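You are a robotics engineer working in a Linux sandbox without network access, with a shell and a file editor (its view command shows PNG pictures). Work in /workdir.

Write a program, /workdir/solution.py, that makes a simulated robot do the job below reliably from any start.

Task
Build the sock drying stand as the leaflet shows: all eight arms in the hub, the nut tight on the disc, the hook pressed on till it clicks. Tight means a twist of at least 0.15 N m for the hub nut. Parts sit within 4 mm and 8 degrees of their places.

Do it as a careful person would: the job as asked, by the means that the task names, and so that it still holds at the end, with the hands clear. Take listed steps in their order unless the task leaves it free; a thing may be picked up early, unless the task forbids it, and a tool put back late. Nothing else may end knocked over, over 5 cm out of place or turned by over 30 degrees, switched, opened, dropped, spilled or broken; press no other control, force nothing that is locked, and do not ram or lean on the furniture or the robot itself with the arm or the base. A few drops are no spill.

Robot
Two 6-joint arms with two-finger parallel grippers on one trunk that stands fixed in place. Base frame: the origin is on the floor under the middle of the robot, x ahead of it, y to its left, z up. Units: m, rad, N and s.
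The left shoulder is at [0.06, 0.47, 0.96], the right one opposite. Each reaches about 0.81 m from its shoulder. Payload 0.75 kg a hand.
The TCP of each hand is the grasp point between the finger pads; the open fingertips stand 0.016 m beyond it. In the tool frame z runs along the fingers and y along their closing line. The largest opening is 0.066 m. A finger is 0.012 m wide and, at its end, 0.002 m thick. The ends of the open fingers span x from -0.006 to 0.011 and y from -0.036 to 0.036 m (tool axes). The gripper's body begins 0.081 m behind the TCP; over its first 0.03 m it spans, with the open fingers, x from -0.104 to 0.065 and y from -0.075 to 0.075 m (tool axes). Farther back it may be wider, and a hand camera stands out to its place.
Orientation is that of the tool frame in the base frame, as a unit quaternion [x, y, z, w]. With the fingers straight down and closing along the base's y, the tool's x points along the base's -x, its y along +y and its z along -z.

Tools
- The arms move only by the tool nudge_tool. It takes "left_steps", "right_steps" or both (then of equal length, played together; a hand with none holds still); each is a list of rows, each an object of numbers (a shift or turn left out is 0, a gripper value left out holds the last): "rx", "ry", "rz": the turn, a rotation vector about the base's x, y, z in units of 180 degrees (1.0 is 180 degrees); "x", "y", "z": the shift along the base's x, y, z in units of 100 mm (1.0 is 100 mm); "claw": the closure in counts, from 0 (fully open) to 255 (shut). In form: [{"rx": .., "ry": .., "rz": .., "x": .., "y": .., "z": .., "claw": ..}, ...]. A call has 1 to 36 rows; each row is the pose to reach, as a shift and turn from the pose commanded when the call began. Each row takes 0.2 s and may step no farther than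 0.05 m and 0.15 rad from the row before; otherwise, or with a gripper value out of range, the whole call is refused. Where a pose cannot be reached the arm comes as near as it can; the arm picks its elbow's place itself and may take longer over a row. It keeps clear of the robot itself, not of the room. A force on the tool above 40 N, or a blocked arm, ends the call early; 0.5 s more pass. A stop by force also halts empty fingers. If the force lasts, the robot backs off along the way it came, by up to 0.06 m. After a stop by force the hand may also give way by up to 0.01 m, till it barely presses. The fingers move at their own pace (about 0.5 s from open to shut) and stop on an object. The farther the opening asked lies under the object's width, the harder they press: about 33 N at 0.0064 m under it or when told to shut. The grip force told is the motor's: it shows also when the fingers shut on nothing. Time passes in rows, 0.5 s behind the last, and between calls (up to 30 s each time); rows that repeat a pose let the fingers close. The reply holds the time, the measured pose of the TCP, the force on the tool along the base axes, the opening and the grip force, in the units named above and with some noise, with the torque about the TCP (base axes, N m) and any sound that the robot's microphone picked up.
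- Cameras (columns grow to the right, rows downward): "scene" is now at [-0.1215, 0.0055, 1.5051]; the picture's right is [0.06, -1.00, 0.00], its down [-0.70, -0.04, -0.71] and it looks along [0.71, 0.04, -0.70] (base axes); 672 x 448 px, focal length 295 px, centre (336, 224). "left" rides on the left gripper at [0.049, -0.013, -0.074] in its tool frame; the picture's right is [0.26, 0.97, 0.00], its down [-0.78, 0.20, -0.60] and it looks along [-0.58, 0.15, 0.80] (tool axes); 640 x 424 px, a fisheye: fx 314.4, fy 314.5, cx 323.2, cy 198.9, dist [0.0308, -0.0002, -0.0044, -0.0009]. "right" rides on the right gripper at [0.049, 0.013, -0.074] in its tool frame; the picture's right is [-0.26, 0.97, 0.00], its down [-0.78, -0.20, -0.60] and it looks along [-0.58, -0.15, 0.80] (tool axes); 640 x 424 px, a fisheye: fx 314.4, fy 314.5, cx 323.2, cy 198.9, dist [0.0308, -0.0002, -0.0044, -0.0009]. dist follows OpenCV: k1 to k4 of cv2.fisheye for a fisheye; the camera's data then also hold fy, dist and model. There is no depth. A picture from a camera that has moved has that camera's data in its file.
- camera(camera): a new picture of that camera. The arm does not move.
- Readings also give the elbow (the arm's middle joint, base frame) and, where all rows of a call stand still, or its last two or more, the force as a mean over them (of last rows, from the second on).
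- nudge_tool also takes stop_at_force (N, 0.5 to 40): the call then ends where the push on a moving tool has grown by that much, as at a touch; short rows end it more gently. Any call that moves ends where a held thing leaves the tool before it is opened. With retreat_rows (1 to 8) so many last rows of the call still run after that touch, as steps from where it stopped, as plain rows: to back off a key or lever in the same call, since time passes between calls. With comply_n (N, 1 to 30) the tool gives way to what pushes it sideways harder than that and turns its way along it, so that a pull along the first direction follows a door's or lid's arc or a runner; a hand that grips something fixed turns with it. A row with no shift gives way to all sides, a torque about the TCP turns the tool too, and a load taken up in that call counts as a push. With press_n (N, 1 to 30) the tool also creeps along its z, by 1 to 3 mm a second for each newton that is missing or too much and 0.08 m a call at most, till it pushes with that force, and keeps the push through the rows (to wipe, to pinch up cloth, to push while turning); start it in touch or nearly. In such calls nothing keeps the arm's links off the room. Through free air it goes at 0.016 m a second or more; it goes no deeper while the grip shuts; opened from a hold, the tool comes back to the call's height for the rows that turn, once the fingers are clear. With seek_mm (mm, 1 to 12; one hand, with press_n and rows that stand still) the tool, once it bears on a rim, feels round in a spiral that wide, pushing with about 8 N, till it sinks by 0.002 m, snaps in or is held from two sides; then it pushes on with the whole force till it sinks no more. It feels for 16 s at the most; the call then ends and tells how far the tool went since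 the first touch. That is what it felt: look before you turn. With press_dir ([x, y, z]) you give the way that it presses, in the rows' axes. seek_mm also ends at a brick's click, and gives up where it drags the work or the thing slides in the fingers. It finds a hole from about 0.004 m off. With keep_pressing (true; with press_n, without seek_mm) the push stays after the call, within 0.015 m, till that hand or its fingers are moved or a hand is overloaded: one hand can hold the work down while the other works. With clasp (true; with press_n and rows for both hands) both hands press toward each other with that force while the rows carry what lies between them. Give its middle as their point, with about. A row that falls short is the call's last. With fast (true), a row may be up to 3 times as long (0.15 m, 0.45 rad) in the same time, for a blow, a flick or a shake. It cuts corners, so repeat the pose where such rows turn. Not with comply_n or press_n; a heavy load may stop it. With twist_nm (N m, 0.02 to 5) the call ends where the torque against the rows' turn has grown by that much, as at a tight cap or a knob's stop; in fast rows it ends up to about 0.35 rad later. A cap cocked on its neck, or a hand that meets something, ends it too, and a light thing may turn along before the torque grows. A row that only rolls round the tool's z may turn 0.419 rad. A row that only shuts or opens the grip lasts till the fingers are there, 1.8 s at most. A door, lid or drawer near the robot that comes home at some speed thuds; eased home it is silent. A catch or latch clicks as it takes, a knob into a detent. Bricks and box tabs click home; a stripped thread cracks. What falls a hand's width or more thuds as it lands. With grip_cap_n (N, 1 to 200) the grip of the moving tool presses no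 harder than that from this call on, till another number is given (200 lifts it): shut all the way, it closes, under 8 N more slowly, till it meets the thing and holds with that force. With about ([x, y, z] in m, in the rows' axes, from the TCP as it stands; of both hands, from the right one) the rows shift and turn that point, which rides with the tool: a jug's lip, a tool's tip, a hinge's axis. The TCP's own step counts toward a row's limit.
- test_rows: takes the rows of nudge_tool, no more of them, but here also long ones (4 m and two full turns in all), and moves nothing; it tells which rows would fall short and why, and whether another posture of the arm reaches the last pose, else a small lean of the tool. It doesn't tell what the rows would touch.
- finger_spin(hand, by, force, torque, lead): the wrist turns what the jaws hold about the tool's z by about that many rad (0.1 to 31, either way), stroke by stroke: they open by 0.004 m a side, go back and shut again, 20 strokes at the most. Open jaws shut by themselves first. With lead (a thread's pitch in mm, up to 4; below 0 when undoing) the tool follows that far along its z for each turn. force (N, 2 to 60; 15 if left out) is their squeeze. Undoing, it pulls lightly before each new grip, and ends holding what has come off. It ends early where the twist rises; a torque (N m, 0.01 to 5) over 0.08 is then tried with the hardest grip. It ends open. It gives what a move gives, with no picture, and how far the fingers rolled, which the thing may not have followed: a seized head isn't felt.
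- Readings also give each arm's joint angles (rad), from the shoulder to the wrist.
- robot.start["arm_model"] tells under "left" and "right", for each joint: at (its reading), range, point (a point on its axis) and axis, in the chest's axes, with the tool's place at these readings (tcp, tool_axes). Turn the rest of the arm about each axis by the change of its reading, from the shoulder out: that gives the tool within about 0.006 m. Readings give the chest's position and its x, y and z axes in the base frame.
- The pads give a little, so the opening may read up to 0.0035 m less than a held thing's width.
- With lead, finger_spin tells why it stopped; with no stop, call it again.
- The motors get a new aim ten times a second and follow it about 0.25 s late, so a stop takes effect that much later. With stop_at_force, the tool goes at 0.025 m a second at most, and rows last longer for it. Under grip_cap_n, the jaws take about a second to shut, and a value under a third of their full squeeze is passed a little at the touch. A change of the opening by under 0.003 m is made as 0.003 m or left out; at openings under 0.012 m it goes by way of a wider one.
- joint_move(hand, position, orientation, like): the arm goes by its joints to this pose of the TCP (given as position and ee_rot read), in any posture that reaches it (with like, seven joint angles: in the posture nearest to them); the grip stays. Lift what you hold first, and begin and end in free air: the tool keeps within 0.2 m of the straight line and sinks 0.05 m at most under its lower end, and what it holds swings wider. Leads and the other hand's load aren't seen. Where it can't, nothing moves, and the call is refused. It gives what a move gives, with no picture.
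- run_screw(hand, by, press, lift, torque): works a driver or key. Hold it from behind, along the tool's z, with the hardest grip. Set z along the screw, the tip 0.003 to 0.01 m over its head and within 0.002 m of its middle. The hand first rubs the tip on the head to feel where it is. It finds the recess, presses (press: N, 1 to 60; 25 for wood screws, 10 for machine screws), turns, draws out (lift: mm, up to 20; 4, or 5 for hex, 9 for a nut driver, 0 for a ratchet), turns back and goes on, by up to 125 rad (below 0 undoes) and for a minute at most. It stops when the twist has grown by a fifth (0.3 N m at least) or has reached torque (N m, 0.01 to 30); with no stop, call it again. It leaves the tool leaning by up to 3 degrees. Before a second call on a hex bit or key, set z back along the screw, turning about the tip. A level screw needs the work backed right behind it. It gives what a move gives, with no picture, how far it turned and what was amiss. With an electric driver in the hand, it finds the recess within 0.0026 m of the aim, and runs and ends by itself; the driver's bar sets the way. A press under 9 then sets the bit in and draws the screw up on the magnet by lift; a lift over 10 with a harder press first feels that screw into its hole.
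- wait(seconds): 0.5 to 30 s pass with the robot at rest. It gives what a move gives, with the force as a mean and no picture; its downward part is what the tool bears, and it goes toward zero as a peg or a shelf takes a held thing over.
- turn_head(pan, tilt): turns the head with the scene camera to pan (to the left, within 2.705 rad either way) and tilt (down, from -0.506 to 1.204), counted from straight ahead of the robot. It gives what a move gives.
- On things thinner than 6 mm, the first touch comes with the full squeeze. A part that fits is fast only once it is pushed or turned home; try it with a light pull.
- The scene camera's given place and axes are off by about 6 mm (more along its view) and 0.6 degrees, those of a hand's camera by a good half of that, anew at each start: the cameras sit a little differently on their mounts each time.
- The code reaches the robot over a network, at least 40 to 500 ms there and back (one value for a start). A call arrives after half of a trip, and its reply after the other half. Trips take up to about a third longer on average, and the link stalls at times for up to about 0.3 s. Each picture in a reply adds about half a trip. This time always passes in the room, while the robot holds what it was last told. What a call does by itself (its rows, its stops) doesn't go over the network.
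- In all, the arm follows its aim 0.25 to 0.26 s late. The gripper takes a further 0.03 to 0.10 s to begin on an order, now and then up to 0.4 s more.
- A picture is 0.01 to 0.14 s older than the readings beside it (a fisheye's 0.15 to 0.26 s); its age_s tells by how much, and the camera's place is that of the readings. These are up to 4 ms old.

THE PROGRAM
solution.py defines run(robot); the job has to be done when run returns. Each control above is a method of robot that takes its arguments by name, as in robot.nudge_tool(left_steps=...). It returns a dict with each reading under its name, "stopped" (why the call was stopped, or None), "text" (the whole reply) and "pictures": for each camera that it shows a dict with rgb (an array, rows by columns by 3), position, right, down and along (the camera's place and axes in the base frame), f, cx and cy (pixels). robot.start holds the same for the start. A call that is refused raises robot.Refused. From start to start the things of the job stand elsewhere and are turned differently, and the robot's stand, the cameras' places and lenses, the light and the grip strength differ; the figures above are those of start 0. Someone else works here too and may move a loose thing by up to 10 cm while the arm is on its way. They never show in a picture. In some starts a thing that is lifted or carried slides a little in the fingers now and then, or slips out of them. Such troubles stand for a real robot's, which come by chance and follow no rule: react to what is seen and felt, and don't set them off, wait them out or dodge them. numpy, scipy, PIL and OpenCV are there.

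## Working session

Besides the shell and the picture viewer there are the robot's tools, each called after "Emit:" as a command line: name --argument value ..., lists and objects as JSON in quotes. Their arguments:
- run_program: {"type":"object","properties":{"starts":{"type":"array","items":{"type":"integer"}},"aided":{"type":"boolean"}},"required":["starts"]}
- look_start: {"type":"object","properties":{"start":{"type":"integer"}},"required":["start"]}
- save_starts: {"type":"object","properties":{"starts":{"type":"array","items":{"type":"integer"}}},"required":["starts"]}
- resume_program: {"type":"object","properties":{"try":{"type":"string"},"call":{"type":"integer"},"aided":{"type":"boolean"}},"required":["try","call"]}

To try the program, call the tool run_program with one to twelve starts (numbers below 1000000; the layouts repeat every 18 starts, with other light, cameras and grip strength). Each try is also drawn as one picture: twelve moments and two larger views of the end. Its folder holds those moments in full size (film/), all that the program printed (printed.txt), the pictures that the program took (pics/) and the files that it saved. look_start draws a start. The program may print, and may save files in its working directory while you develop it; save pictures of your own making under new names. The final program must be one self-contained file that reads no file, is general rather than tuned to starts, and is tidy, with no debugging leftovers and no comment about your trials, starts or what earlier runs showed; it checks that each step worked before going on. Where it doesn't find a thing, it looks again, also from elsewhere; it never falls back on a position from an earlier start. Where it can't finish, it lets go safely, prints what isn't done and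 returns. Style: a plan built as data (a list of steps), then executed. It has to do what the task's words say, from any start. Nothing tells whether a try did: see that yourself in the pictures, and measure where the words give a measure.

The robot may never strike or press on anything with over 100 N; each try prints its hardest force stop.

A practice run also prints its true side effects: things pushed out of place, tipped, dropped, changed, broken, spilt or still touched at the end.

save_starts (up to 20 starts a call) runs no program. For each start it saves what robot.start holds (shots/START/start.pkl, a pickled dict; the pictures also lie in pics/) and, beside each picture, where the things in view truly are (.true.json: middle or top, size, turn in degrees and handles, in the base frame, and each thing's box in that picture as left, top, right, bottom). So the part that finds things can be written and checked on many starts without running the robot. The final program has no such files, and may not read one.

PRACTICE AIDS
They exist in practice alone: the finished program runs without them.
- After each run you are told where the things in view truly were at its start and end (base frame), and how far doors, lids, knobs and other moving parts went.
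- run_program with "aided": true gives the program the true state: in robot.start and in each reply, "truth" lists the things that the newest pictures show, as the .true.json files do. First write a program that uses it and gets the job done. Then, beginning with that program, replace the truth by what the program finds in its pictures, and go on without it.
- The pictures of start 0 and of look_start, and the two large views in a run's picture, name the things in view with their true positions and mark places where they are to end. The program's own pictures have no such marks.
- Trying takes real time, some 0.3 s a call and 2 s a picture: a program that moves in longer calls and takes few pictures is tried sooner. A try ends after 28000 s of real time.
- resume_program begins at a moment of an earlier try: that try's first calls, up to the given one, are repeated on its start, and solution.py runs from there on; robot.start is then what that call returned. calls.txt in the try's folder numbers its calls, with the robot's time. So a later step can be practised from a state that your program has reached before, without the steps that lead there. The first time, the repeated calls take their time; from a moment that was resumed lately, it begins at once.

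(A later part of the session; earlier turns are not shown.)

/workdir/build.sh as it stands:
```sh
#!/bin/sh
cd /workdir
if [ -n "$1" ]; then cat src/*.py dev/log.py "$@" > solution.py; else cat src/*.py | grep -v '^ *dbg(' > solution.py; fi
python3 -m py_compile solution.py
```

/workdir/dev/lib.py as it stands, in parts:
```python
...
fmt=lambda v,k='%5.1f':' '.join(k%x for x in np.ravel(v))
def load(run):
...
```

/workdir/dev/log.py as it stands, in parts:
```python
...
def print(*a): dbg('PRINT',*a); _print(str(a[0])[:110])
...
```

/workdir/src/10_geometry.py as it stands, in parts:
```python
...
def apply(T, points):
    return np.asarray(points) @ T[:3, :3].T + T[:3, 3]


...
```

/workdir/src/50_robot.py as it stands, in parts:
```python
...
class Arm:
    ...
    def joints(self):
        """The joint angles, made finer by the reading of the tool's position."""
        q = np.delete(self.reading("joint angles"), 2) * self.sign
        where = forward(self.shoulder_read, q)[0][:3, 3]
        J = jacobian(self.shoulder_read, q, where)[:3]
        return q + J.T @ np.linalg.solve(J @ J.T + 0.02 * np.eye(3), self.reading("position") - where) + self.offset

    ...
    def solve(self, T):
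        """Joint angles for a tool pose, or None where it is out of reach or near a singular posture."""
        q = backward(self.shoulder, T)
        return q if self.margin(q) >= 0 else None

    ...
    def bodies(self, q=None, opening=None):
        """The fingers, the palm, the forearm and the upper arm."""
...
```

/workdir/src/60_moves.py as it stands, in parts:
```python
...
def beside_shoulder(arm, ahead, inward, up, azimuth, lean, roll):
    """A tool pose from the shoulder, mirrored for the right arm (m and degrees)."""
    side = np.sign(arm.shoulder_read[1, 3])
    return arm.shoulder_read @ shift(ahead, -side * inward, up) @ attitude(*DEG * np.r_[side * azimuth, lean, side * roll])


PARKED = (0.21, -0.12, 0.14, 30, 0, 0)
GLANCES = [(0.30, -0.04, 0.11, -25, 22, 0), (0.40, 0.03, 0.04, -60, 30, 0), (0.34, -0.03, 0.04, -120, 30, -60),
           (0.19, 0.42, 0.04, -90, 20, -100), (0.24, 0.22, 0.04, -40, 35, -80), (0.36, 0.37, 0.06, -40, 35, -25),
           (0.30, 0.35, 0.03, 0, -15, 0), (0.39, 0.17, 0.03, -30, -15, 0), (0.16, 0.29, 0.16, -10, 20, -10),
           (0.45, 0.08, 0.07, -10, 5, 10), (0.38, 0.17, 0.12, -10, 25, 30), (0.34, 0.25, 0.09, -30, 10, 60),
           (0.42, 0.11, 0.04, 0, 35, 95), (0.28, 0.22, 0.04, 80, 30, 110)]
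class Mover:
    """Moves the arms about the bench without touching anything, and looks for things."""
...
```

```bash
cd /workdir && cat src/65_handling.py src/70_building.py dev/log.py dev/e7.py dev/resume.py dev/lib.py
```

```text
# ---------------------------------------------------------------- taking and putting down

@dataclasses.dataclass(eq=False)
class Grip:
    """A way to hold a thing: the tool's pose in it, the width between the pads, and how much it is disliked."""
    pose: np.ndarray
    width: float
    cost: float


def grips(place, width, azimuths, leans, depth, cost, skews=(0,)):
    """Grips of a place that lies depth beyond the tool's point (mm and degrees). A lean above 0 has the camera below."""
    return [Grip(pose(np.multiply(place, MM)) @ turn("z", azimuth * DEG) @ turn("x", skew * DEG)
                 @ attitude(0, lean * DEG) @ shift(z=-depth * MM), width * MM, cost(lean) + (skew / 5) ** 2)
            for azimuth in azimuths for lean in leans for skew in skews]


SQUARE, ROUND, FLATS = range(0, 360, 90), range(0, 360, 15), np.arange(22.5, 360, 45)
LEANS = range(-120, 121, 10)
GRIPS = {
    FOOT: grips((0, 0, 44), 40, ROUND, (-60, -50, -40, 40, 50, 60), -3, lambda lean: 0),
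    POLE: grips((0, 0, 130), 16, SQUARE, LEANS, 0, lambda lean: ((lean + 25) / 60) ** 2 + (lean > 10)),
    HUB: grips((0, 0, 50), 58, ROUND, LEANS, 3, lambda lean: ((lean + 15) / 70) ** 2),
    PEG_ARM: grips((20, 0, 8), 8, (0,), range(-50, 51, 5), 9, lambda lean: (lean / 25) ** 2, (-9, -6, -3, 0, 3, 6, 9)),
    DISC: grips((0, 0, 6.5), 54, ROUND, range(-60, 61, 5), 12, lambda lean: (lean / 50) ** 2),
    NUT: grips((0, 0, 10), 29, FLATS, LEANS, 10, lambda lean: (lean / 50) ** 2),
    HOOK: grips((0, 0, 9), 18, (90, 270), [a for a in LEANS if abs(a) >= 50], 10, lambda lean: ((abs(lean) - 60) / 50) ** 2),
}
PULL_OUT = {FOOT: 0.0, POLE: 0.035, PEG_ARM: 0.07}
STAND_OFF = 0.045


def jaw_gap(width):
    """How far the fingers open to go round something of this width."""
    return min(1.3 * width + 0.01, OPEN)


class Site:
    """Poses at which a thing is to be taken or left, and what each grip of each arm costs there."""

    def __init__(self, mover, thing, poses, rise, choices):
        self.mover, self.thing, self.poses, self.rise, self.choices = mover, thing, poses, rise, choices
        tools = np.array(poses) @ np.array([grip.pose for grip in choices])[:, None]
        self.tools = np.array([tools, tools @ shift(z=-STAND_OFF), shift(z=rise) @ tools])
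        low = (tools[..., 2, :3] @ PALM.corners.T).min(-1) + tools[..., 2, 3] < mover.bench.height + 6 * MM
        self.costs = np.array([arm.strain(self.tools).max(0) + np.where(low, np.inf, 0) for arm in mover.arms])
        self.checked = np.zeros(self.costs.shape, bool)

    def check(self, index):
        """Adds to a cost how tight the place is for the hand. Tells whether that had been done already."""
        if self.checked[index]:
            return True
        arm, grip, bench = self.mover.arms[index[0]], self.choices[index[1]], self.mover.bench
        others, own = bench.bodies(self.thing), [(self.thing.kind.shape, self.poses[index[2]])]
        postures = [arm.bodies(arm.solve(T), jaw_gap(grip.width)) for T in self.tools[:, index[1], index[2]]]
        fingers = min(bench.room(bodies[:2], others, 0.004) for bodies in postures)
        rest = min([bench.room(bodies[2:4], others, clearance(bodies[:3], bodies[4:])) for bodies in postures]
                   + [clearance(postures[0][2:3], own)])
        cramped = fingers < -1.5 * MM or rest < 6 * MM
        self.costs[index] += np.inf if cramped else 0.3 * np.exp(-fingers / MM) + 3 * np.exp(-rest / 0.008)
        self.checked[index] = True
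        return False


def best_carry(start, end):
    """The cheapest arm and grip that suit both sites: (cost, arm's number, grip's number, pose numbers), or None."""
    liking = np.array([grip.cost for grip in start.choices])
    while True:
        total = liking + start.costs.min(2) + end.costs.min(2)
        way = np.unravel_index(total.argmin(), total.shape)
        if not np.isfinite(total[way]):
            return None
        picks = [site.costs[way].argmin() for site in (start, end)]
        if start.check((*way, picks[0])) and end.check((*way, picks[1])):
            return total[way], *way, picks


class Handler(Mover):
    """Takes things, carries them and puts them down."""

    def site(self, thing, poses, rise=None, choices=None):
        rise = PULL_OUT.get(thing.kind, 0.03) if rise is None else rise
        return Site(self, thing, poses, rise, choices or GRIPS[thing.kind])

    def grasp(self, arm, thing, grip):
        """Closes the fingers on a thing, after a last look at it from just before it."""
        dbg('grasp', thing.kind.name, arm.side, 'lean %.0f' % (angle_between(grip.pose[:3, 2], -UP) / DEG), 'x up %.2f' % grip.pose[2, 0], 'cost %.1f' % grip.cost)
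        self.park(self.other(arm))
        self.travel(arm, thing.pose @ grip.pose @ shift(z=-STAND_OFF), jaw_gap(grip.width))
        turning = min(0.06, 2 * MM / thing.kind.shape.ball[1])
        spread = [2.5 * MM, 2.5 * MM, 1.5 * MM, 0.012, 0.012, turning if thing.kind.sides else 0.001]
        if not self.bench.refit(thing, [self.rig.look(arm.side)], spread):
            thing.lose()
            raise Failure(f"the {thing.kind.name} is not where it was")
        T, tips = thing.pose @ grip.pose, (0, 0, 0.01)
        arm.glide(T @ shift(z=-0.024))
        arm.settle(T @ shift(z=-0.024), (1.5 * MM, 2.5 * MM, 0.03), tips)
        arm.glide(T @ shift(z=-0.001), 0.06)
        arm.settle(T, (1.2 * MM, 1.2 * MM, 0.03), tips, tries=2)
        arm.grip(0)
        dbg('   shut', arm.opening(), arm.reading('grip_force'), fmt(1e3 * between(T, arm.tool())))
        if not -4 * MM < arm.opening() - grip.width < 3 * MM:
            self.let_go(arm, grip.width)
            raise Failure(f"the fingers did not close on the {thing.kind.name}")
        arm.held, arm.hold = thing, inverse(grip.pose)

    def take(self, arm, thing, grip):
        self.grasp(arm, thing, grip)
        arm.glide(shift(z=PULL_OUT.get(thing.kind, 0.03)) @ arm.tool(), 0.07)
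        self.see_hold(arm, [self.rig.look(arm.side)])

    def see_hold(self, arm, views):
        """Finds how the held thing sits in the fingers now."""
        thing, tool = arm.held, views[0].tool
        thing.pose = tool @ arm.hold
        for looseness in (1, 4):
            spread = np.array([1.5 * MM * looseness, 0.5 * MM, 1.5 * MM * looseness, 0.01, 0.04 * looseness, 0.01])
            found = arm.opening() > 2 * MM and self.bench.refit(thing, views, spread, tool @ shift(z=0.008))
            if found:
                arm.hold = inverse(tool) @ thing.pose
                return found
        raise Failure(f"the {thing.kind.name} is not to be seen in the fingers")

    def let_go(self, arm, width=None):
        """Opens the fingers without strain on what they hold, and draws them back."""
        if arm.held:
            arm.held.pose = arm.tool() @ arm.hold
        gap = jaw_gap(width or arm.opening())
        arm.held = None
        arm.relax(gap)
        tool = arm.tool()
        away = next((T for T in (tool @ shift(z=-d) for d in (STAND_OFF, 0.03, 0.02)) if arm.solve(T) is not None), tool)
        arm.glide(away)

    def free_spots(self, thing, radius, margin):
        """Places of the table at which a disc of this radius lies clear of the rest, with the gap that is left."""
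        bench = self.bench
        spots = np.array([(x, y, bench.height) for x in np.arange(0.24, 0.7, 0.01) for y in np.arange(-0.6, 0.6, 0.01)])
        gaps = np.array([bench.inset(spot) for spot in spots])
        for shape, T in bench.bodies(thing):
            gaps = np.minimum(gaps, footprint_gap(shape, T, spots))
        return spots[gaps > radius + margin], gaps[gaps > radius + margin] - radius

    def fetch(self, thing, goals, rise, choices=None):
        """Takes a thing so that it can be brought to one of the goals, by way of the table if need be."""
        for _ in range(3):
            if thing.pose is None:
                self.seek(thing)
            start, end = self.site(thing, [thing.pose], None, choices), self.site(thing, goals, rise, choices)
            direct = best_carry(start, end)
            dbg('fetch', thing.kind.name, direct)
            relay = None if direct and direct[0] < 3 else self.best_relay(thing, end)
            if direct and (not relay or direct[0] < relay[0] + 2):
                self.take(self.arms[direct[1]], thing, start.choices[direct[2]])
                return self.arms[direct[1]]
            if not relay:
                break
            _, arm, grip, rest = relay
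            self.take(arm, thing, grip)
            self.put_down(arm, rest)
        raise Failure(f"no grip brings the {thing.kind.name} to its place")

    def resting_poses(self, thing):
        """Poses in which a thing may be left on the table for a while."""
        spots, gaps = self.free_spots(thing, thing.kind.shape.ball[1], 0.012)
        far = np.max([np.linalg.norm((spots - arm.shoulder[:3, 3])[:, :2], axis=1) for arm in self.arms], 0)
        chosen = []
        for spot in spots[np.argsort(far - np.minimum(gaps, 0.05))]:
            if len(chosen) < 8 and all(np.linalg.norm(spot - other) > 0.06 for other in chosen):
                chosen.append(spot)
        rests = {POLE: POLE.rests[1:], HOOK: HOOK.rests[:2]}.get(thing.kind, thing.kind.rests[:1])
        return [pose(spot) @ turn("z", yaw * DEG) @ rest for spot in chosen for yaw in range(0, 360, 20) for rest in rests]

    def best_relay(self, thing, end):
        """The best way to put a thing down so that it can be taken anew for the site: (cost, arm, grip, pose)."""
        start, rests = self.site(thing, [thing.pose]), self.resting_poses(thing)
        leave, retake = self.site(thing, rests), self.site(thing, rests, None, end.choices)
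        while True:
            legs = [(np.array([grip.cost for grip in far.choices]) + far.costs.min(2))[..., None] + near.costs
                    for near, far in ((leave, start), (retake, end))]
            total = sum(leg.min((0, 1)) for leg in legs)
            k = total.argmin()
            if not np.isfinite(total[k]):
                return None
            first, second = (np.unravel_index(leg[..., k].argmin(), leg.shape[:2]) for leg in legs)
            if (start.check((*first, 0)) and end.check((*second, end.costs[second].argmin()))
                    and leave.check((*first, k)) and retake.check((*second, k))):
                dbg('relay', total[k], first, second, fmt(rests[k][:3, 3] * 1e3))
                return total[k], self.arms[first[0]], start.choices[first[1]], rests[k]

    def put_down(self, arm, rest):
        T = rest @ inverse(arm.hold)
        self.travel(arm, shift(z=0.03) @ T)
        self.see_hold(arm, [self.rig.look(arm.side)])
        T = rest @ inverse(arm.hold)
        arm.glide(shift(z=0.008) @ T)
        arm.settle(shift(z=0.008) @ T, (3 * MM, 2 * MM, 0.03))
        arm.glide(shift(z=-0.003) @ T, 0.03)
        self.let_go(arm)


# ---------------------------------------------------------------- building the stand

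@dataclasses.dataclass
class Joint:
    """How a part goes onto the stand. Its seats are poses in the base, all equally good."""
    part: Kind
    base: Kind
    seats: list
    tip: tuple
    depth: float
    force: float
    watched: bool = False
    grips: list = None


def turned(T, count):
    return [T @ turn("z", 2 * np.pi * k / count) for k in range(count)]


POLE_IN_FOOT = Joint(POLE, FOOT, turned(shift(z=0.016), 4), (0, 0, 0), 0.045, 12)
HUB_ON_POLE = Joint(HUB, POLE, turned(shift(z=0.115), 4), (0, 0, 0), 0.035, 12, watched=True)
ARM_IN_HUB = [Joint(PEG_ARM, HUB, [T @ shift(x=0.0194)], (0, 0, -0.017), 0.017, 6) for T in turned(shift(z=0.0614), 8)]
DISC_ON_HUB = Joint(DISC, HUB, turned(shift(z=0.075), 24), (0, 0, 0), 0.022, 3)
EASY_REACH = 0.525


class Builder(Handler):
    """Puts the stand together."""

    def working_spot(self):
        """Where the foot should stand: in easy reach of the arm at the rack, and as near as can be to the other."""
        bench, foot, rack = self.bench, self.bench.the(FOOT), self.bench.the(RACK)
        spots, _ = self.free_spots(foot, 0.075, 0.008)
        way = foot.pose[:3, 3] + np.linspace(0.2, 1, 9)[:, None, None] * (spots - foot.pose[:3, 3])
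        near = self.nearer_arm(rack.middle)
        own, other = (np.linalg.norm((spots - arm.shoulder[:3, 3])[:, :2], axis=1) for arm in (near, self.other(near)))
        cost = (8 * np.maximum(own - EASY_REACH, 0) + np.maximum(other - EASY_REACH, 0)
                + 0.15 * np.linalg.norm(spots - foot.pose[:3, 3], axis=1) + 2 * np.maximum(0.3 - spots[:, 0], 0))
        for thing in bench.things:
            if thing is not foot and thing.pose is not None:
                gaps = footprint_gap(thing.kind.shape, thing.pose, way)
                wanted = 0.11 if thing.kind in (RACK, BOARD, PEG_ARM) else 0.21
                cost += 2 * np.maximum(wanted - gaps[-1], 0) + 10 * (gaps.min(0) < 0.085)
        return spots[cost.argmin()]

    def place_foot(self):
        """Slides the foot, which is too heavy to lift, to the working spot."""
        foot, spot = self.bench.the(FOOT), self.working_spot()
        dbg('foot from', fmt(foot.pose[:3, 3] * 1e3), 'to', fmt(spot * 1e3), [np.linalg.norm((spot - a.shoulder[:3, 3])[:2]).round(3) for a in self.arms])
        if np.linalg.norm((spot - foot.pose[:3, 3])[:2]) > 0.015:
            goals = [pose(spot, foot.pose[:3, :3]) @ turn("z", angle) for angle in (0, -0.3, 0.3)]
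            carry = best_carry(self.site(foot, [foot.pose]), self.site(foot, goals))
            if not carry:
                raise Failure("no grip suits the foot")
            arm = self.arms[carry[1]]
            self.grasp(arm, foot, GRIPS[FOOT][carry[2]])
            try:
                self.drag(arm, goals[carry[3][1]])
            finally:
                self.let_go(arm, 0.04)
        if not self.inspect(foot, [4 * MM, 4 * MM, MM, 0.004, 0.004, 0.25], point=apply(foot.pose, [0, 0, 0.05])):
            foot.lose()
            raise Failure("the foot is not where it was left")
        if np.linalg.norm((spot - foot.pose[:3, 3])[:2]) > 0.018:
            raise Failure("the foot has not got to the working spot")

    @staticmethod
    def drag(arm, goal):
        start, pull = arm.tool(), 5.0
        whole = between(start, goal @ inverse(arm.hold)) * [1, 1, 0, 0, 0, 1]
        for _ in range(30):
            here = arm.tool()[:3, 3]
            left = (start[:3, 3] + whole[:3] - here) * [1, 1, 0]
            if np.linalg.norm(left) < 0.007 or pull > 24:
                return
            stride = min(0.025, 0.7 * np.linalg.norm(left))
            T = nudged(start, whole * np.clip(1 - (np.linalg.norm(left) - stride) / np.linalg.norm(whole[:3]), 0, 1))
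            T[:2, 3] = (here + stride * unit(left))[:2]
            arm.glide(T, 0.07, pull * unit(left))
            lag = stride - (arm.tool()[:3, 3] - here) @ unit(left)
            dbg('   drag', '%.1f' % pull, fmt(left * 1e3), 'lag %.1f' % (lag * 1e3), fmt(between(T, arm.tool()) * 1e3), arm.reading('ft_force'), arm.opening())
            pull += np.clip(150 * lag, -2, 2) + 0.7 * (lag > 0.8 * stride)

    def see_joint(self, arm, joint, helper):
        """Finds the held part and the part that is to take it, as the carrying arm sees them from where it is."""
        views = [self.rig.look(hand.side) for hand in (arm, helper) if hand]
        views[0].stray = 0.2 * MM
        if helper:
            views[1].stray = 2 * MM
        for view, stray in zip(views, self.see_hold(arm, views).strays):
            view.pose, view.stray = pose(-stray) @ view.pose, 0.3 * MM
        base = self.bench.the(joint.base)
        mouth = pose(apply(base.pose @ joint.seats[0], np.add(joint.tip, joint.depth * UP)))
        if not self.bench.refit(base, views, [2 * MM, 2 * MM, 1.5 * MM, 0.006, 0.006, 0.03], mouth):
            raise Failure(f"the {base.kind.name} is not where it was")

    def line_up(self, arm, joint):
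        """Brings the held part just over its seat. Returns the tool's pose for the part at home."""
        base, thing = self.bench.the(joint.base), arm.held
        held = [Grip(inverse(arm.hold), arm.opening(), 0)]
        site = self.site(thing, [base.pose @ seat for seat in joint.seats], joint.depth + 0.018, held)
        site.costs[1 - self.arms.index(arm)] = np.inf
        carry = best_carry(site, site)
        if not carry:
            raise Failure(f"the {thing.kind.name} cannot be fitted as it is held")
        seat = joint.seats[carry[3][0]]

        def hover(gap):
            return base.pose @ seat @ shift(z=joint.depth + gap) @ inverse(arm.hold)

        self.travel(arm, hover(0.018))
        helper = self.other(arm)
        lowest = arm.bodies(arm.solve(hover(-joint.depth)), jaw_gap(arm.opening()))
        if not (joint.watched and self.watch(helper, apply(hover(0) @ arm.hold, joint.tip), (15, 25, 35), keep_from=lowest)):
            helper = None
        self.see_joint(arm, joint, helper)
        arm.glide(hover(0.009), 0.05)
        arm.settle(hover(0.004), (MM, 1.5 * MM, 0.02), apply(arm.hold, joint.tip))
        self.see_joint(arm, joint, helper)
        arm.settle(hover(0.003), (0.5 * MM, 1.5 * MM, 0.015), apply(arm.hold, joint.tip))
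        return hover(-joint.depth)

    def push_home(self, arm, joint, home):
        """Lowers the part, feels for the opening if it stands on the rim, and pushes it in."""
        tip = apply(arm.hold, joint.tip)

        def offset():
            dbg('      offset', fmt(1e3 * between(home @ pose(tip), arm.tool() @ pose(tip))), arm.reading('ft_force'))
            return apply(arm.tool(), tip) - apply(home, tip)

        arm.glide(shift(z=joint.depth - 0.007) @ home, 0.02)
        reaches = [1.5 * MM, 2 * MM, 2.5 * MM, 3.2 * MM]
        while offset()[2] > joint.depth - 0.0035:
            if not reaches:
                arm.glide(shift(z=joint.depth + 0.015) @ home)
                raise Failure(f"the {joint.part.name} does not find its way in")
            arm.wiggle(tip, reaches.pop(0), 0.02)
        dbg('   entered after', 4 - len(reaches))
        home = pose(offset() * [1, 1, 0]) @ home
        arm.glide(shift(z=-0.003) @ home, 0.04)
        for force in np.linspace(0, joint.force, 3):
            if offset()[2] < 1.2 * MM:
                break
            arm.glide(shift(z=-0.003) @ home, force=-force * UP)
            arm.wiggle(tip, MM, 0.015, rows=6)
        offset()

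    def mount(self, joint, thing=None):
        thing, base = thing or self.bench.the(joint.part), self.bench.the(joint.base)
        arm = next((arm for arm in self.arms if arm.held is thing), None)
        arm = arm or self.fetch(thing, [base.pose @ seat for seat in joint.seats], joint.depth + 0.018, joint.grips)
        home = self.line_up(arm, joint)
        self.push_home(arm, joint, home)
        self.let_go(arm)
        self.bench.refit(thing, [self.rig.look(arm.side)], [1.5 * MM, 1.5 * MM, 3 * MM, 0.01, 0.01, 0.03])
        dbg('   seated', fmt(1e3 * min((between(base.pose @ s, thing.pose) for s in joint.seats), key=np.linalg.norm)))
        thing.fitted = True


import pickle, time, traceback, base64, zlib
np.set_printoptions(precision=4, suppress=True, linewidth=200, legacy='1.25')
fmt=lambda v,k='%5.1f':' '.join(k%x for x in np.ravel(v))
LOG=[]; TXT=[]; VIEWS=[]; DUMP={'marks':{}}; CLOCK=[0]; RESUME=None
def dbg(*a): TXT.append(f'[{len(LOG)} v{len(VIEWS)-1} {CLOCK[0]:.0f}s] '+' '.join(str(x) for x in a))
def note(views,kind,found):
    for k,v in enumerate(views): v.fits.append((kind.name,inverse(v.pose)@(found.pose if found.strays is None else pose(found.strays[k])@found.pose),found.merit))
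    return ''
_print=print
def print(*a): dbg('PRINT',*a); _print(str(a[0])[:110])
_call=Rig.call
def _logged(self,name,**kw):
    try: r=_call(self,name,**kw)
    except Failure: LOG.append(dict(name=name,kw=kw,r={})); raise
    LOG.append(dict(name=name,kw=kw,r={k:v for k,v in r.items() if k!='pictures'})); CLOCK[0]=r.get('clock',CLOCK[0])
    if r.get('truth'): DUMP['truth']=r['truth']
    ex=[l for l in r['text'].split('\n') if not l.startswith(('left_','right_','chest','head','clock','taken','stops so')) and 'allow' not in l]
    if ex: dbg('   TEXT',str(ex)[:300])
    return r
Rig.call=_logged
_look=Rig.look
def _looked(self,c):
    v=_look(self,c); v.truth=LOG[-1]['r'].get('truth'); v.call=len(LOG); v.n=len(VIEWS); v.fits=[]; v.hands=[(a.tool(),a.opening()) for a in self.arms.values()]; VIEWS.append(v)
    for old in VIEWS[-60:-59]: old.__dict__.pop('slopes',None)
    return v
Rig.look=_looked
_play=Arm.play
def _played(self,*a,**k):
    try: return _play(self,*a,**k)
    finally:
        if LOG: LOG[-1].update(side=self.side,aim=self.aim.copy(),q=self.joints(),sag=self.sag(self.joints()),way=self.way.copy())
Arm.play=_played
_init=Mover.__init__
def _inited(self,robot):
    global W
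    W=self
    if RESUME is None: DUMP['start']={k:(v if k!='pictures' else {c:{**p,'rgb':np.zeros((1,1,3))} for c,p in v.items()}) for k,v in robot.start.items()}; return _init(self,robot)
    S=pickle.loads(zlib.decompress(base64.b64decode(RESUME))); DUMP['start']=S['start']; DUMP['base']=0
    class R: start=S['start']
    _init(self,R); self.rig.robot=robot; restore(self,S)
    if 'left_position' in robot.start: self.rig.readings=robot.start
Mover.__init__=_inited
def restore(w,S):
    w.rig.readings=S['readings']; w.rig.head_mount=S['head']; b=w.bench; b.height,b.rim=S['height'],S['rim']; b.table_edge=Shape([],S['edge'].astype(float))
    for t,d in zip(b.things,S['things']): t.__dict__.update(d)
    for a,d in zip(w.arms,S['arms']): a.__dict__.update(d); a.held=None if d['held'] is None else b.things[d['held']]
def mark(name):
    b=W.bench; dbg('MARK',name)
    if b.rim is None: return
    DUMP['marks'][name]=pickle.loads(pickle.dumps(dict(call=len(LOG),start=DUMP['start'],readings={k:v for k,v in W.rig.readings.items() if k not in('pictures','truth')},head=W.rig.head_mount,height=b.height,rim=b.rim,edge=b.table_edge.edges[::2].astype(np.float16),
        things=[{k:v for k,v in t.__dict__.items() if k!='kind'} for t in b.things],
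        arms=[{**{k:v for k,v in a.__dict__.items() if k not in('rig','limits')},'held':a.held and b.things.index(a.held)} for a in W.arms])))
def save():
    open('dbg.txt','w').write('\n'.join(TXT)+'\n')
    DUMP['cal']={a.side:(a.offset,a.mount,a.shoulder) for a in W.arms}
    vs=[{k:x for k,x in v.__dict__.items() if k in ('camera','rgb','focal','centre','fisheye','read','pose','joints','tool','truth','call','n','hands','fits')} for v in VIEWS]
    for v in vs: v['rgb']=cv2.imencode('.jpg',v['rgb'],[cv2.IMWRITE_JPEG_QUALITY,97,cv2.IMWRITE_JPEG_SAMPLING_FACTOR,cv2.IMWRITE_JPEG_SAMPLING_FACTOR_444])[1].tobytes()
    pickle.dump(dict(log=LOG,views=vs,dump=DUMP),open('log.pkl','wb'))
def truth(*names):
    for t in DUMP.get('truth',[]):
        if any(n in t['name'] for n in names) and t['foot_top_z'][1]>0.85 or t['name'] in names: dbg('   TRUTH',t['name'],t['centre'],t['yaw'],t['tilt'],t['foot_top_z'])
experiment=globals().get('run')
def run(robot):
    t0=time.time()
    try: experiment(robot)
    except BaseException: dbg(traceback.format_exc()); _print(traceback.format_exc()[-500:])
    finally: mark('end'); dbg('cpu',time.process_time(),'wall',time.time()-t0); save()
def experiment(robot):
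    w=Builder(robot)
    w.get_bearings(); mark('bearings')
    w.place_foot(); truth('sock stand foot'); mark('foot')
    w.mount(POLE_IN_FOOT); truth('sock stand foot','pole'); mark('pole')
import sys,pickle,zlib,base64
run,name=sys.argv[1:3]
S=pickle.load(open(f'/workdir/runs/{run}/log.pkl','rb'))['dump']['marks'][name]
open('/workdir/dev/state.py','w').write('RESUME=%r\nFROM=%r\n'%(base64.b64encode(zlib.compress(pickle.dumps(S))).decode(),name)); print('call',S['call'])
import glob,pickle,time,sys,json,os
for _f in sorted(glob.glob('/workdir/src/*.py')): exec(compile(open(_f).read(),_f,'exec'))
np.set_printoptions(precision=4, suppress=True, linewidth=180)
fmt=lambda v,k='%5.1f':' '.join(k%x for x in np.ravel(v))
def load(run):
    d=pickle.load(open(glob.glob(f'/workdir/runs/{run}/log.pkl')[0],'rb')); V=[]
    for x in d['views']:
        v=View.__new__(View); v.__dict__.update(x); v.rgb=cv2.imdecode(np.frombuffer(x['rgb'],np.uint8),1); v.screens=[]; v.stray=0.002 if v.camera=='scene' else 0.0005
        for side,(T,w) in zip(('left','right'),v.hands):
            if side==v.camera:
                v.tool=v.pose@inverse(d['dump']['cal'][side][1]); v.screens+=[(s,U,0.0008) for s,U in hand_bodies(v.tool,w)[:2]]
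            else: v.screens+=[(s,U,0.002) for s,U in hand_bodies(T,w)]
        V.append(v)
    return d['log'],V,d['dump']
def sheet(ims,cols,path='/tmp/m.png'):
    h=max(i.shape[0] for i in ims); w=max(i.shape[1] for i in ims); M=np.zeros((h*((len(ims)-1)//cols+1),w*cols,3),np.uint8)
    for k,i in enumerate(ims): M[h*(k//cols):h*(k//cols)+i.shape[0],w*(k%cols):w*(k%cols)+i.shape[1]]=i
    cv2.imwrite(path,M[...,::-1])
def crop(v,p,size,out=480,up=UP):
    """pinhole look-at crop of width size (m) at point p; returns image and projector"""
    eye=v.pose[:3,3]; z=unit(p-eye); d=np.linalg.norm(p-eye)
    if abs(z@up)>0.995: up=-v.pose[:3,1]
    x=unit(np.cross(z,up)); y=np.cross(z,x)
    g=(np.arange(out)-(out-1)/2)/out*size
    P=p+g[None,:,None]*x+g[:,None,None]*y
    uv=v.project(P).astype(np.float32)
    im=cv2.remap(v.rgb,uv[...,0],uv[...,1],cv2.INTER_CUBIC)
    def pr(Q):
        L=(Q-eye)@np.c_[x,y,z]; return L[...,:2]/L[...,2:]*d/size*out+(out-1)/2
    return im,pr
def tr(V,name,i=0,k=31): return ([t for t in V[k].truth if t['name']==name] or [t for v in V for t in v.truth or [] if t['name']==name])[i]
def tp(t): return pose([*t['centre'][:2],t['foot_top_z'][0]])@turn('z',t['yaw']*DEG)
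def load_old(run):
    d=pickle.load(open(f'/workdir/runs/{run}/log.pkl','rb'))
    class R: start=d[0][2]; Refused=KeyError
    rig=Rig(R); V=[]
    if '17' in run:
        rig.arms['left'].calibrate(np.r_[32,-11,2.5,-60,41,15,-0.9,1.8,-2.4,7,-1,0,np.zeros(6)]*1e-3)
        rig.arms['right'].calibrate(np.r_[-2,-6,2,39,-25,-39,-3.8,0.1,4.2,3,3,-1,np.zeros(6)]*1e-3)
    for name,kw,rep,_ in d[1:]:
        if name=='camera':
            R.camera=lambda camera,rep=rep: rep
            v=rig.look(kw['camera']); v.truth=rep.get('truth'); v.n=len(V); v.hands=[(a.tool(),a.opening()) for a in rig.arms.values()]; V.append(v)
        elif 'left_position' in rep: rig.readings=rep
    return V
def overlay(v,shape,T,size=None,out=400,p=None,screens=(),label=''):
    c,r=shape.ball; p=apply(T,c) if p is None else p
    im,pr=crop(v,p,size or 2.2*r,out); P=Probe(shape,T,v,screens,4)
    if P.count:
        h,_=P.match(np.zeros(6),1.0)
        for q,hh in zip(pr(P.points),h): cv2.circle(im,tuple(int(x) for x in q*16),16,(0,0,255) if hh>0.3 else (255,0,0),-1,cv2.LINE_AA,4)
    cv2.putText(im,f'{v.n}{v.camera[0]} {label}',(5,20),0,0.6,(255,0,255),1); return im
def measure(build,par,free,sets,rounds=6,stray=0.0007):
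    """sets: list of [T, views]"""
    par=dict(par)
    for it in range(rounds):
        S=build(**par); Ds=[build(**{**par,k:par[k]+1e-4}).edges for k in free]; n=len(free); blur=[2,1.5,1.2,1,0.8,0.8,0.8,0.8][it]
        H=np.eye(n)/3.0**2; g=np.zeros(n); back=[]
        for s in sets:
            T,views=s[:2]; m=6+3*len(views); A=np.zeros((n+m,n+m)); b=np.zeros(n+m)
            A[n:,n:]=np.diag(np.r_[[0.01]*3,[0.05]*3,[stray]*(m-6)]**-2.)
            if len(s)==2: s.append(np.zeros((len(views),6)))
            b[n+6:]=-s[2][:,:3].ravel()/stray**2
            for k,v in enumerate(views):
                Tk=nudged(T,s[2][k]); P=Probe(S,Tk,v,(),8)
                if not P.count: continue
                h,miss=P.match(np.zeros(6),blur); eye=apply(inverse(Tk),v.pose[:3,3]); J=np.zeros((P.count,n+m)); o=outline(S.edges[P.samples],eye)
                for j,E in enumerate(Ds): J[:,j]=np.sum((outline(E[P.samples],eye)-o)@T[:3,:3].T*P.by_step[:,:3],1)*1e4
                J[:,n:n+6]=P.by_step; J[:,n+6+3*k:n+9+3*k]=P.by_step[:,:3]; w=P.weight*h/(h+0.25)/blur**2
                A+=J.T*w@J; b+=J.T*w@miss
            L=np.linalg.inv(A[n:,n:]); H+=A[:n,:n]-A[:n,n:]@L@A[n:,:n]; g+=b[:n]-A[:n,n:]@L@b[n:]; back.append((L@b[n:],L@A[n:,:n]))
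        d=np.linalg.solve(H,g)
        for k,x in zip(free,d): par[k]+=x
        for s,(u,W) in zip(sets,back):
            e=u-W@d; s[0]=nudged(s[0],e[:6]); s[2][:,:3]+=e[6:].reshape(-1,3)
    print('  '+'  '.join(f'{k}={par[k]:.2f}±{e:.2f}' for k,e in zip(free,np.sqrt(np.diag(np.linalg.inv(H))))))
    return par
def near(V,p,dmax=0.25):
    return sorted([v for v in V if np.linalg.norm(p-v.pose[:3,3])<dmax and v.shows(v.project(p),25) and not hidden(p[None],v.pose[:3,3],v.screens,0.004)[0]],key=lambda v:np.linalg.norm(p-v.pose[:3,3]))
import copy
def seen_from(v,T):
    w,back=copy.copy(v),inverse(T); w.pose=back@v.pose; w.screens=[(s,back@U,m) for s,U,m in v.screens]; return w
View.seen_from=seen_from
```

```bash
cd /workdir && cat >> dev/lib.py <<'EOF'
def dbg(*a):
    if VERBOSE: print(*a)
VERBOSE=True
def note(*a): return ''
EOF
cat > /tmp/t.py <<'EOF'
exec(open('/workdir/dev/lib.py').read())
class R: start=pickle.load(open('/workdir/shots/6/start.pkl','rb')); Refused=KeyError
m=Mover(R)
for a in m.arms:
    print(a.side,fmt(a.joints(),'%.2f'), a.limits.T)
    for p in [PARKED]+GLANCES:
        T=beside_shoulder(a,*p); q=a.solve(T)
        b=a.bodies(q) if q is not None else None
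        print(p, None if q is None else fmt(q,'%5.2f'), b and round(min(apply(U,s.corners)[:,2].min() for s,U in b[:3]),3))
EOF
python3 /tmp/t.py
```

```text
left 0.78 0.04 1.68 0.00 1.45 0.78 [[-3.0143 -1.7751  0.38   -3.0143  0.25   -3.0143]
 [ 3.0143  1.1817  3.0667  3.0143  2.1591  3.0143]]
(0.21, -0.12, 0.14, 30, 0, 0)  0.52 -0.38  1.82  0.00  1.70 -0.00 1.084
(0.3, -0.04, 0.11, -25, 22, 0)  0.30 -0.38  1.97 -0.27  1.27  0.78 1.052
(0.4, 0.03, 0.04, -60, 30, 0)  0.16  0.03  1.83 -0.54  1.14  1.40 0.982
(0.34, -0.03, 0.04, -120, 30, -60)  0.29  0.19  1.62 -0.35  1.72  1.35 0.969
(0.19, 0.42, 0.04, -90, 20, -100) -1.08  0.16  1.61 -0.19  1.07 -1.19 0.973
(0.24, 0.22, 0.04, -40, 35, -80) -0.77 -0.44  2.33  0.06  0.65 -1.50 0.966
(0.36, 0.37, 0.06, -40, 35, -25) -0.83  0.17  1.61  0.11  0.76 -0.62 0.995
(0.3, 0.35, 0.03, 0, -15, 0) -0.78  0.50  1.11 -0.19  1.72 -0.79 0.974
(0.39, 0.17, 0.03, -30, -15, 0) -0.42  0.43  1.23  0.03  1.75  0.10 0.974
(0.16, 0.29, 0.16, -10, 20, -10) -1.25 -0.21  1.64  0.31  1.54 -1.23 1.1
(0.45, 0.08, 0.07, -10, 5, 10) -0.18  0.28  1.30  0.00  1.47  0.17 1.013
(0.38, 0.17, 0.12, -10, 25, 30) -0.48 -0.08  1.66  0.14  1.15  0.19 1.055
(0.34, 0.25, 0.09, -30, 10, 60) -0.64  0.09  1.50  0.02  1.38  0.92 1.028
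(0.42, 0.11, 0.04, 0, 35, 95) -0.35 -0.06  1.97  0.32  0.68  1.12 0.967
(0.28, 0.22, 0.04, 80, 30, 110) -0.88  0.21  1.59  0.39  1.69 -0.38 0.969
right 1.06 0.31 1.17 0.00 1.68 1.05 [[-3.0143 -1.7751  0.38   -3.0143  0.25   -3.0143]
 [ 3.0143  1.1817  3.0667  3.0143  2.1591  3.0143]]
(0.21, -0.12, 0.14, 30, 0, 0) -0.52 -0.38  1.82  0.00  1.70  0.00 1.084
(0.3, -0.04, 0.11, -25, 22, 0) -0.30 -0.38  1.97  0.27  1.27 -0.78 1.052
(0.4, 0.03, 0.04, -60, 30, 0) -0.16  0.03  1.83  0.54  1.14 -1.40 0.982
(0.34, -0.03, 0.04, -120, 30, -60) -0.29  0.19  1.62  0.35  1.72 -1.35 0.969
(0.19, 0.42, 0.04, -90, 20, -100)  1.08  0.16  1.61  0.19  1.07  1.19 0.973
(0.24, 0.22, 0.04, -40, 35, -80)  0.77 -0.44  2.33 -0.06  0.65  1.50 0.966
(0.36, 0.37, 0.06, -40, 35, -25)  0.83  0.17  1.61 -0.11  0.76  0.62 0.995
(0.3, 0.35, 0.03, 0, -15, 0)  0.78  0.50  1.11  0.19  1.72  0.79 0.974
(0.39, 0.17, 0.03, -30, -15, 0)  0.42  0.43  1.23 -0.03  1.75 -0.10 0.974
(0.16, 0.29, 0.16, -10, 20, -10)  1.25 -0.21  1.64 -0.31  1.54  1.23 1.1
(0.45, 0.08, 0.07, -10, 5, 10)  0.18  0.28  1.30 -0.00  1.47 -0.17 1.013
(0.38, 0.17, 0.12, -10, 25, 30)  0.48 -0.08  1.66 -0.14  1.15 -0.19 1.055
(0.34, 0.25, 0.09, -30, 10, 60)  0.64  0.09  1.50 -0.02  1.38 -0.92 1.028
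(0.42, 0.11, 0.04, 0, 35, 95)  0.35 -0.06  1.97 -0.32  0.68 -1.12 0.967
(0.28, 0.22, 0.04, 80, 30, 110)  0.88  0.21  1.59 -0.39  1.69  0.38 0.969
```

```bash
cd /workdir && ./build.sh dev/e7.py
```

```text
(no output)
```

Emit:
run_program --starts '[6]' --aided true

```text
start 6: the program ran to its end; ended at 135 s after 83 calls; force stops 0; side effects: none; picture: runs/009_start6/film.png
truly, at the start (base frame, m): sock stand foot middle [0.571, -0.045, 0.768], turned -135.0 degrees; square pole middle [0.638, -0.423, 0.821], turned -77.0 degrees; sock stand hub middle [0.615, -0.351, 0.794], turned -104.0 degrees; peg arm middle [0.417, 0.183, 0.782], turned -80.0 degrees; peg arm middle [0.452, 0.189, 0.782], turned -80.0 degrees; peg arm middle [0.488, 0.195, 0.782], turned -80.0 degrees; peg arm middle [0.523, 0.202, 0.782], turned -80.0 degrees; peg arm middle [0.559, 0.208, 0.782], turned -80.0 degrees; peg arm middle [0.594, 0.214, 0.782], turned -80.0 degrees; peg arm middle [0.63, 0.22, 0.782], turned -80.0 degrees; peg arm middle [0.665, 0.227, 0.782], turned -80.0 degrees; locking disc middle [0.468, -0.353, 0.751], turned 155.0 degrees; hub nut middle [0.369, -0.394, 0.752], turned -21.0 degrees; sock stand hook middle [0.54, -0.337, 0.752], turned 108.0 degrees
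truly, at the end (base frame, m): sock stand foot middle [0.502, -0.039, 0.768], turned -134.0 degrees; square pole middle [0.638, -0.423, 0.821], turned -77.0 degrees; sock stand hub middle [0.615, -0.351, 0.794], turned -104.0 degrees; peg arm middle [0.417, 0.183, 0.782], turned -80.0 degrees; peg arm middle [0.452, 0.189, 0.782], turned -80.0 degrees; peg arm middle [0.488, 0.195, 0.782], turned -80.0 degrees; peg arm middle [0.523, 0.202, 0.782], turned -80.0 degrees; peg arm middle [0.559, 0.208, 0.782], turned -80.0 degrees; peg arm middle [0.594, 0.214, 0.782], turned -80.0 degrees; peg arm middle [0.63, 0.22, 0.782], turned -80.0 degrees; peg arm middle [0.665, 0.227, 0.782], turned -80.0 degrees; locking disc middle [0.468, -0.353, 0.751], turned 155.0 degrees; hub nut middle [0.369, -0.394, 0.752], turned -21.0 degrees; sock stand hook middle [0.54, -0.337, 0.752], turned 108.0 degrees; arm board middle [0.542, 0.201, 0.769], turned -80.0 degrees; sock stand leaflet middle [0.817, -0.14, 0.87], turned -90.0 degrees
y", line 949, in glide
    return self.play(self.aims(path, force), speed, **options)
           ~~~~~~~~~^^^^^^^^^^^^^^^^^^^^^^^^^^^^^^^^^^^^^^^^^^
  File "solution.py", line 1746, in _played
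    try: return _play(self,*a,**k)
                ~~~~~^^^^^^^^^^^^^
  File "solution.py", line 920, in play
    raise Stopped(reply["stopped"] or f"the {self.side} arm fell short")
<run_path>.Stopped: stopped in row 2 (right hand): the held thing left the tool; the commanded pose is now the measured one
```

```bash
cd /workdir && cut -c1-220 runs/009_start6/dbg.txt
```

```text
[68 v30 84s] agree [323. 278. 298. 132. 230. 218. 120. 154. 305.  31.  67. 136.  75. 248.  88. 238.  79. 195. 233. 145. 255. 170. 304. 198. 203. 311. 238. 386. 188. 252. 356.] 25 10 2 -91 -7 -6 2 -2 -1 1 -1 0 1 1 1 -4 -6
[68 v30 84s]    search foot m 0.50 s 495 570.8 -49.5 734.3
[68 v30 84s]    search full rack m 0.52 s 3120 540.3 196.8 735.2
[68 v30 84s]    search hub board m 0.61 s 541 537.9 -403.8 735.7
[68 v30 84s]    search leaflet m 0.77 s 649 816.0 -146.1 737.4
[68 v30 84s]    refit pole m 0.42 s 183  -0.1  -0.3   1.4  -4.7  -4.2   4.2 
[68 v30 84s]    search hub m 0.58 s 488 612.8 -355.7 744.3
[68 v30 84s]    search disc m 0.79 s 211 465.2 -357.6 744.3
[68 v30 84s]    search nut m 0.49 s 131 366.9 -398.0 737.0
[68 v30 84s]    search hook m 0.74 s 229 508.1 -351.6 755.5
[68 v30 84s]    refit arm m 0.56 s 296   0.5  -0.4  -0.7  17.2   0.9   3.8 
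[68 v30 84s]    refit arm m 0.64 s 404   0.5   0.1  -0.4  13.5  -3.9  -1.7 
[68 v30 84s]    refit arm m 0.63 s 430  -0.2   0.3   0.8  20.3 -12.6   1.6 
[68 v30 84s]    refit arm m 0.60 s 392  -0.0   0.3   0.7  24.0 -10.9   3.7 
[68 v30 84s]    refit arm m 0.60 s 403  -0.1   0.6   0.6  20.1   3.5   2.8 
[68 v30 84s]    refit arm m 0.59 s 358  -0.1   0.6   0.7  19.3  -6.3   1.4 
[68 v30 84s]    refit arm m 0.56 s 333   0.4   0.9   0.5  18.1  -8.7  -1.8 
[68 v30 84s]    refit arm m 0.56 s 281   0.5   1.0   0.5  17.3 -17.8  -2.7 
[68 v30 84s] MARK bearings
[68 v30 84s] foot from 570.8 -49.5 734.3 to 410.0 -20.0 735.2 [0.603, 0.57]
[68 v30 84s] grasp foot right lean 40 x up -0.64 cost 0.0
[68 v30 84s]    travel right [0, 7, 1] 0.81 0.85 1.22 -0.68 0.56 1.06 room 30 13
[70 v31 120s]    refit foot m 0.50 s 126  -2.2  -0.8  -1.1   0.8   7.6  10.1 
[71 v31 121s]       settle  -0.8   1.7  -1.2  -4.1  -2.7   5.7 | trim 4 4 -3 -6 0 1
[72 v31 122s]       settle  -0.9   0.1   0.4  -6.4  -2.8  -1.5 | trim 4 1 -0 -0 -0 -7
[73 v31 123s]       settle   2.6   0.9   0.3  -0.1  -0.5  -5.8 | trim 3 8 -17 5 11 -11
[74 v31 124s]       settle  -0.0  -1.4  -0.4   0.9   0.2  -7.9 | trim 4 7 -13 -7 13 8
[75 v31 125s]       settle  -1.2   0.5  -0.6   2.4  -2.2   6.5 | trim 5 4 -6 -9 7 7
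[76 v31 126s]    shut 0.0395 33.2   1.5  -0.2   1.0  -2.6   0.4 -12.8
[77 v31 128s]    drag 5.0 -160.4  30.0   0.0 lag 6.5   5.4  -6.4  -1.5  -0.6   0.9  -9.6 [17.1  5.6  1. ] 0.0395
[78 v31 129s]    drag 6.0 -141.2  31.8   0.0 lag 6.7   5.5  -5.7  -3.3  -0.4  -1.8 -10.0 [16.4  2.8  0.5] 0.0398
[79 v31 130s]    drag 7.0 -122.4  32.0   0.0 lag 4.9   3.6  -5.7  -5.3   3.5   7.0 -15.2 [16.6  2.7  0.5] 0.0398
[80 v31 131s]    drag 7.7 -101.7  31.4   0.0 lag 3.9   2.8  -4.1  -6.1   1.1   8.0 -13.0 [15.8  3.7 -0.9] 0.0395
[81 v31 133s]    TEXT ['stopped in row 2 (right hand): the held thing left the tool; the commanded pose is now the measured one']
[83 v31 135s] Traceback (most recent call last):
  File "solution.py", line 1782, in run
    try: experiment(robot)
         ~~~~~~~~~~^^^^^^^
  File "solution.py", line 1788, in experiment
    w.place_foot(); truth('sock stand foot'); mark('foot')
    ~~~~~~~~~~~~^^
  File "solution.py", line 1616, in place_foot
    self.drag(arm, goals[carry[3][1]])
    ~~~~~~~~~^^^^^^^^^^^^^^^^^^^^^^^^^
  File "solution.py", line 1637, in drag
    arm.glide(T, 0.07, pull * unit(left))
    ~~~~~~~~~^^^^^^^^^^^^^^^^^^^^^^^^^^^^
  File "solution.py", line 949, in glide
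    return self.play(self.aims(path, force), speed, **options)
           ~~~~~~~~~^^^^^^^^^^^^^^^^^^^^^^^^^^^^^^^^^^^^^^^^^^
  File "solution.py", line 1746, in _played
    try: return _play(self,*a,**k)
                ~~~~~^^^^^^^^^^^^^
  File "solution.py", line 920, in play
    raise Stopped(reply["stopped"] or f"the {self.side} arm fell short")
<run_path>.Stopped: stopped in row 2 (right hand): the held thing left the tool; the commanded pose is now the measured one

[83 v31 135s] MARK end
[83 v31 135s] cpu 55.802977269 wall 171.352196931839
```

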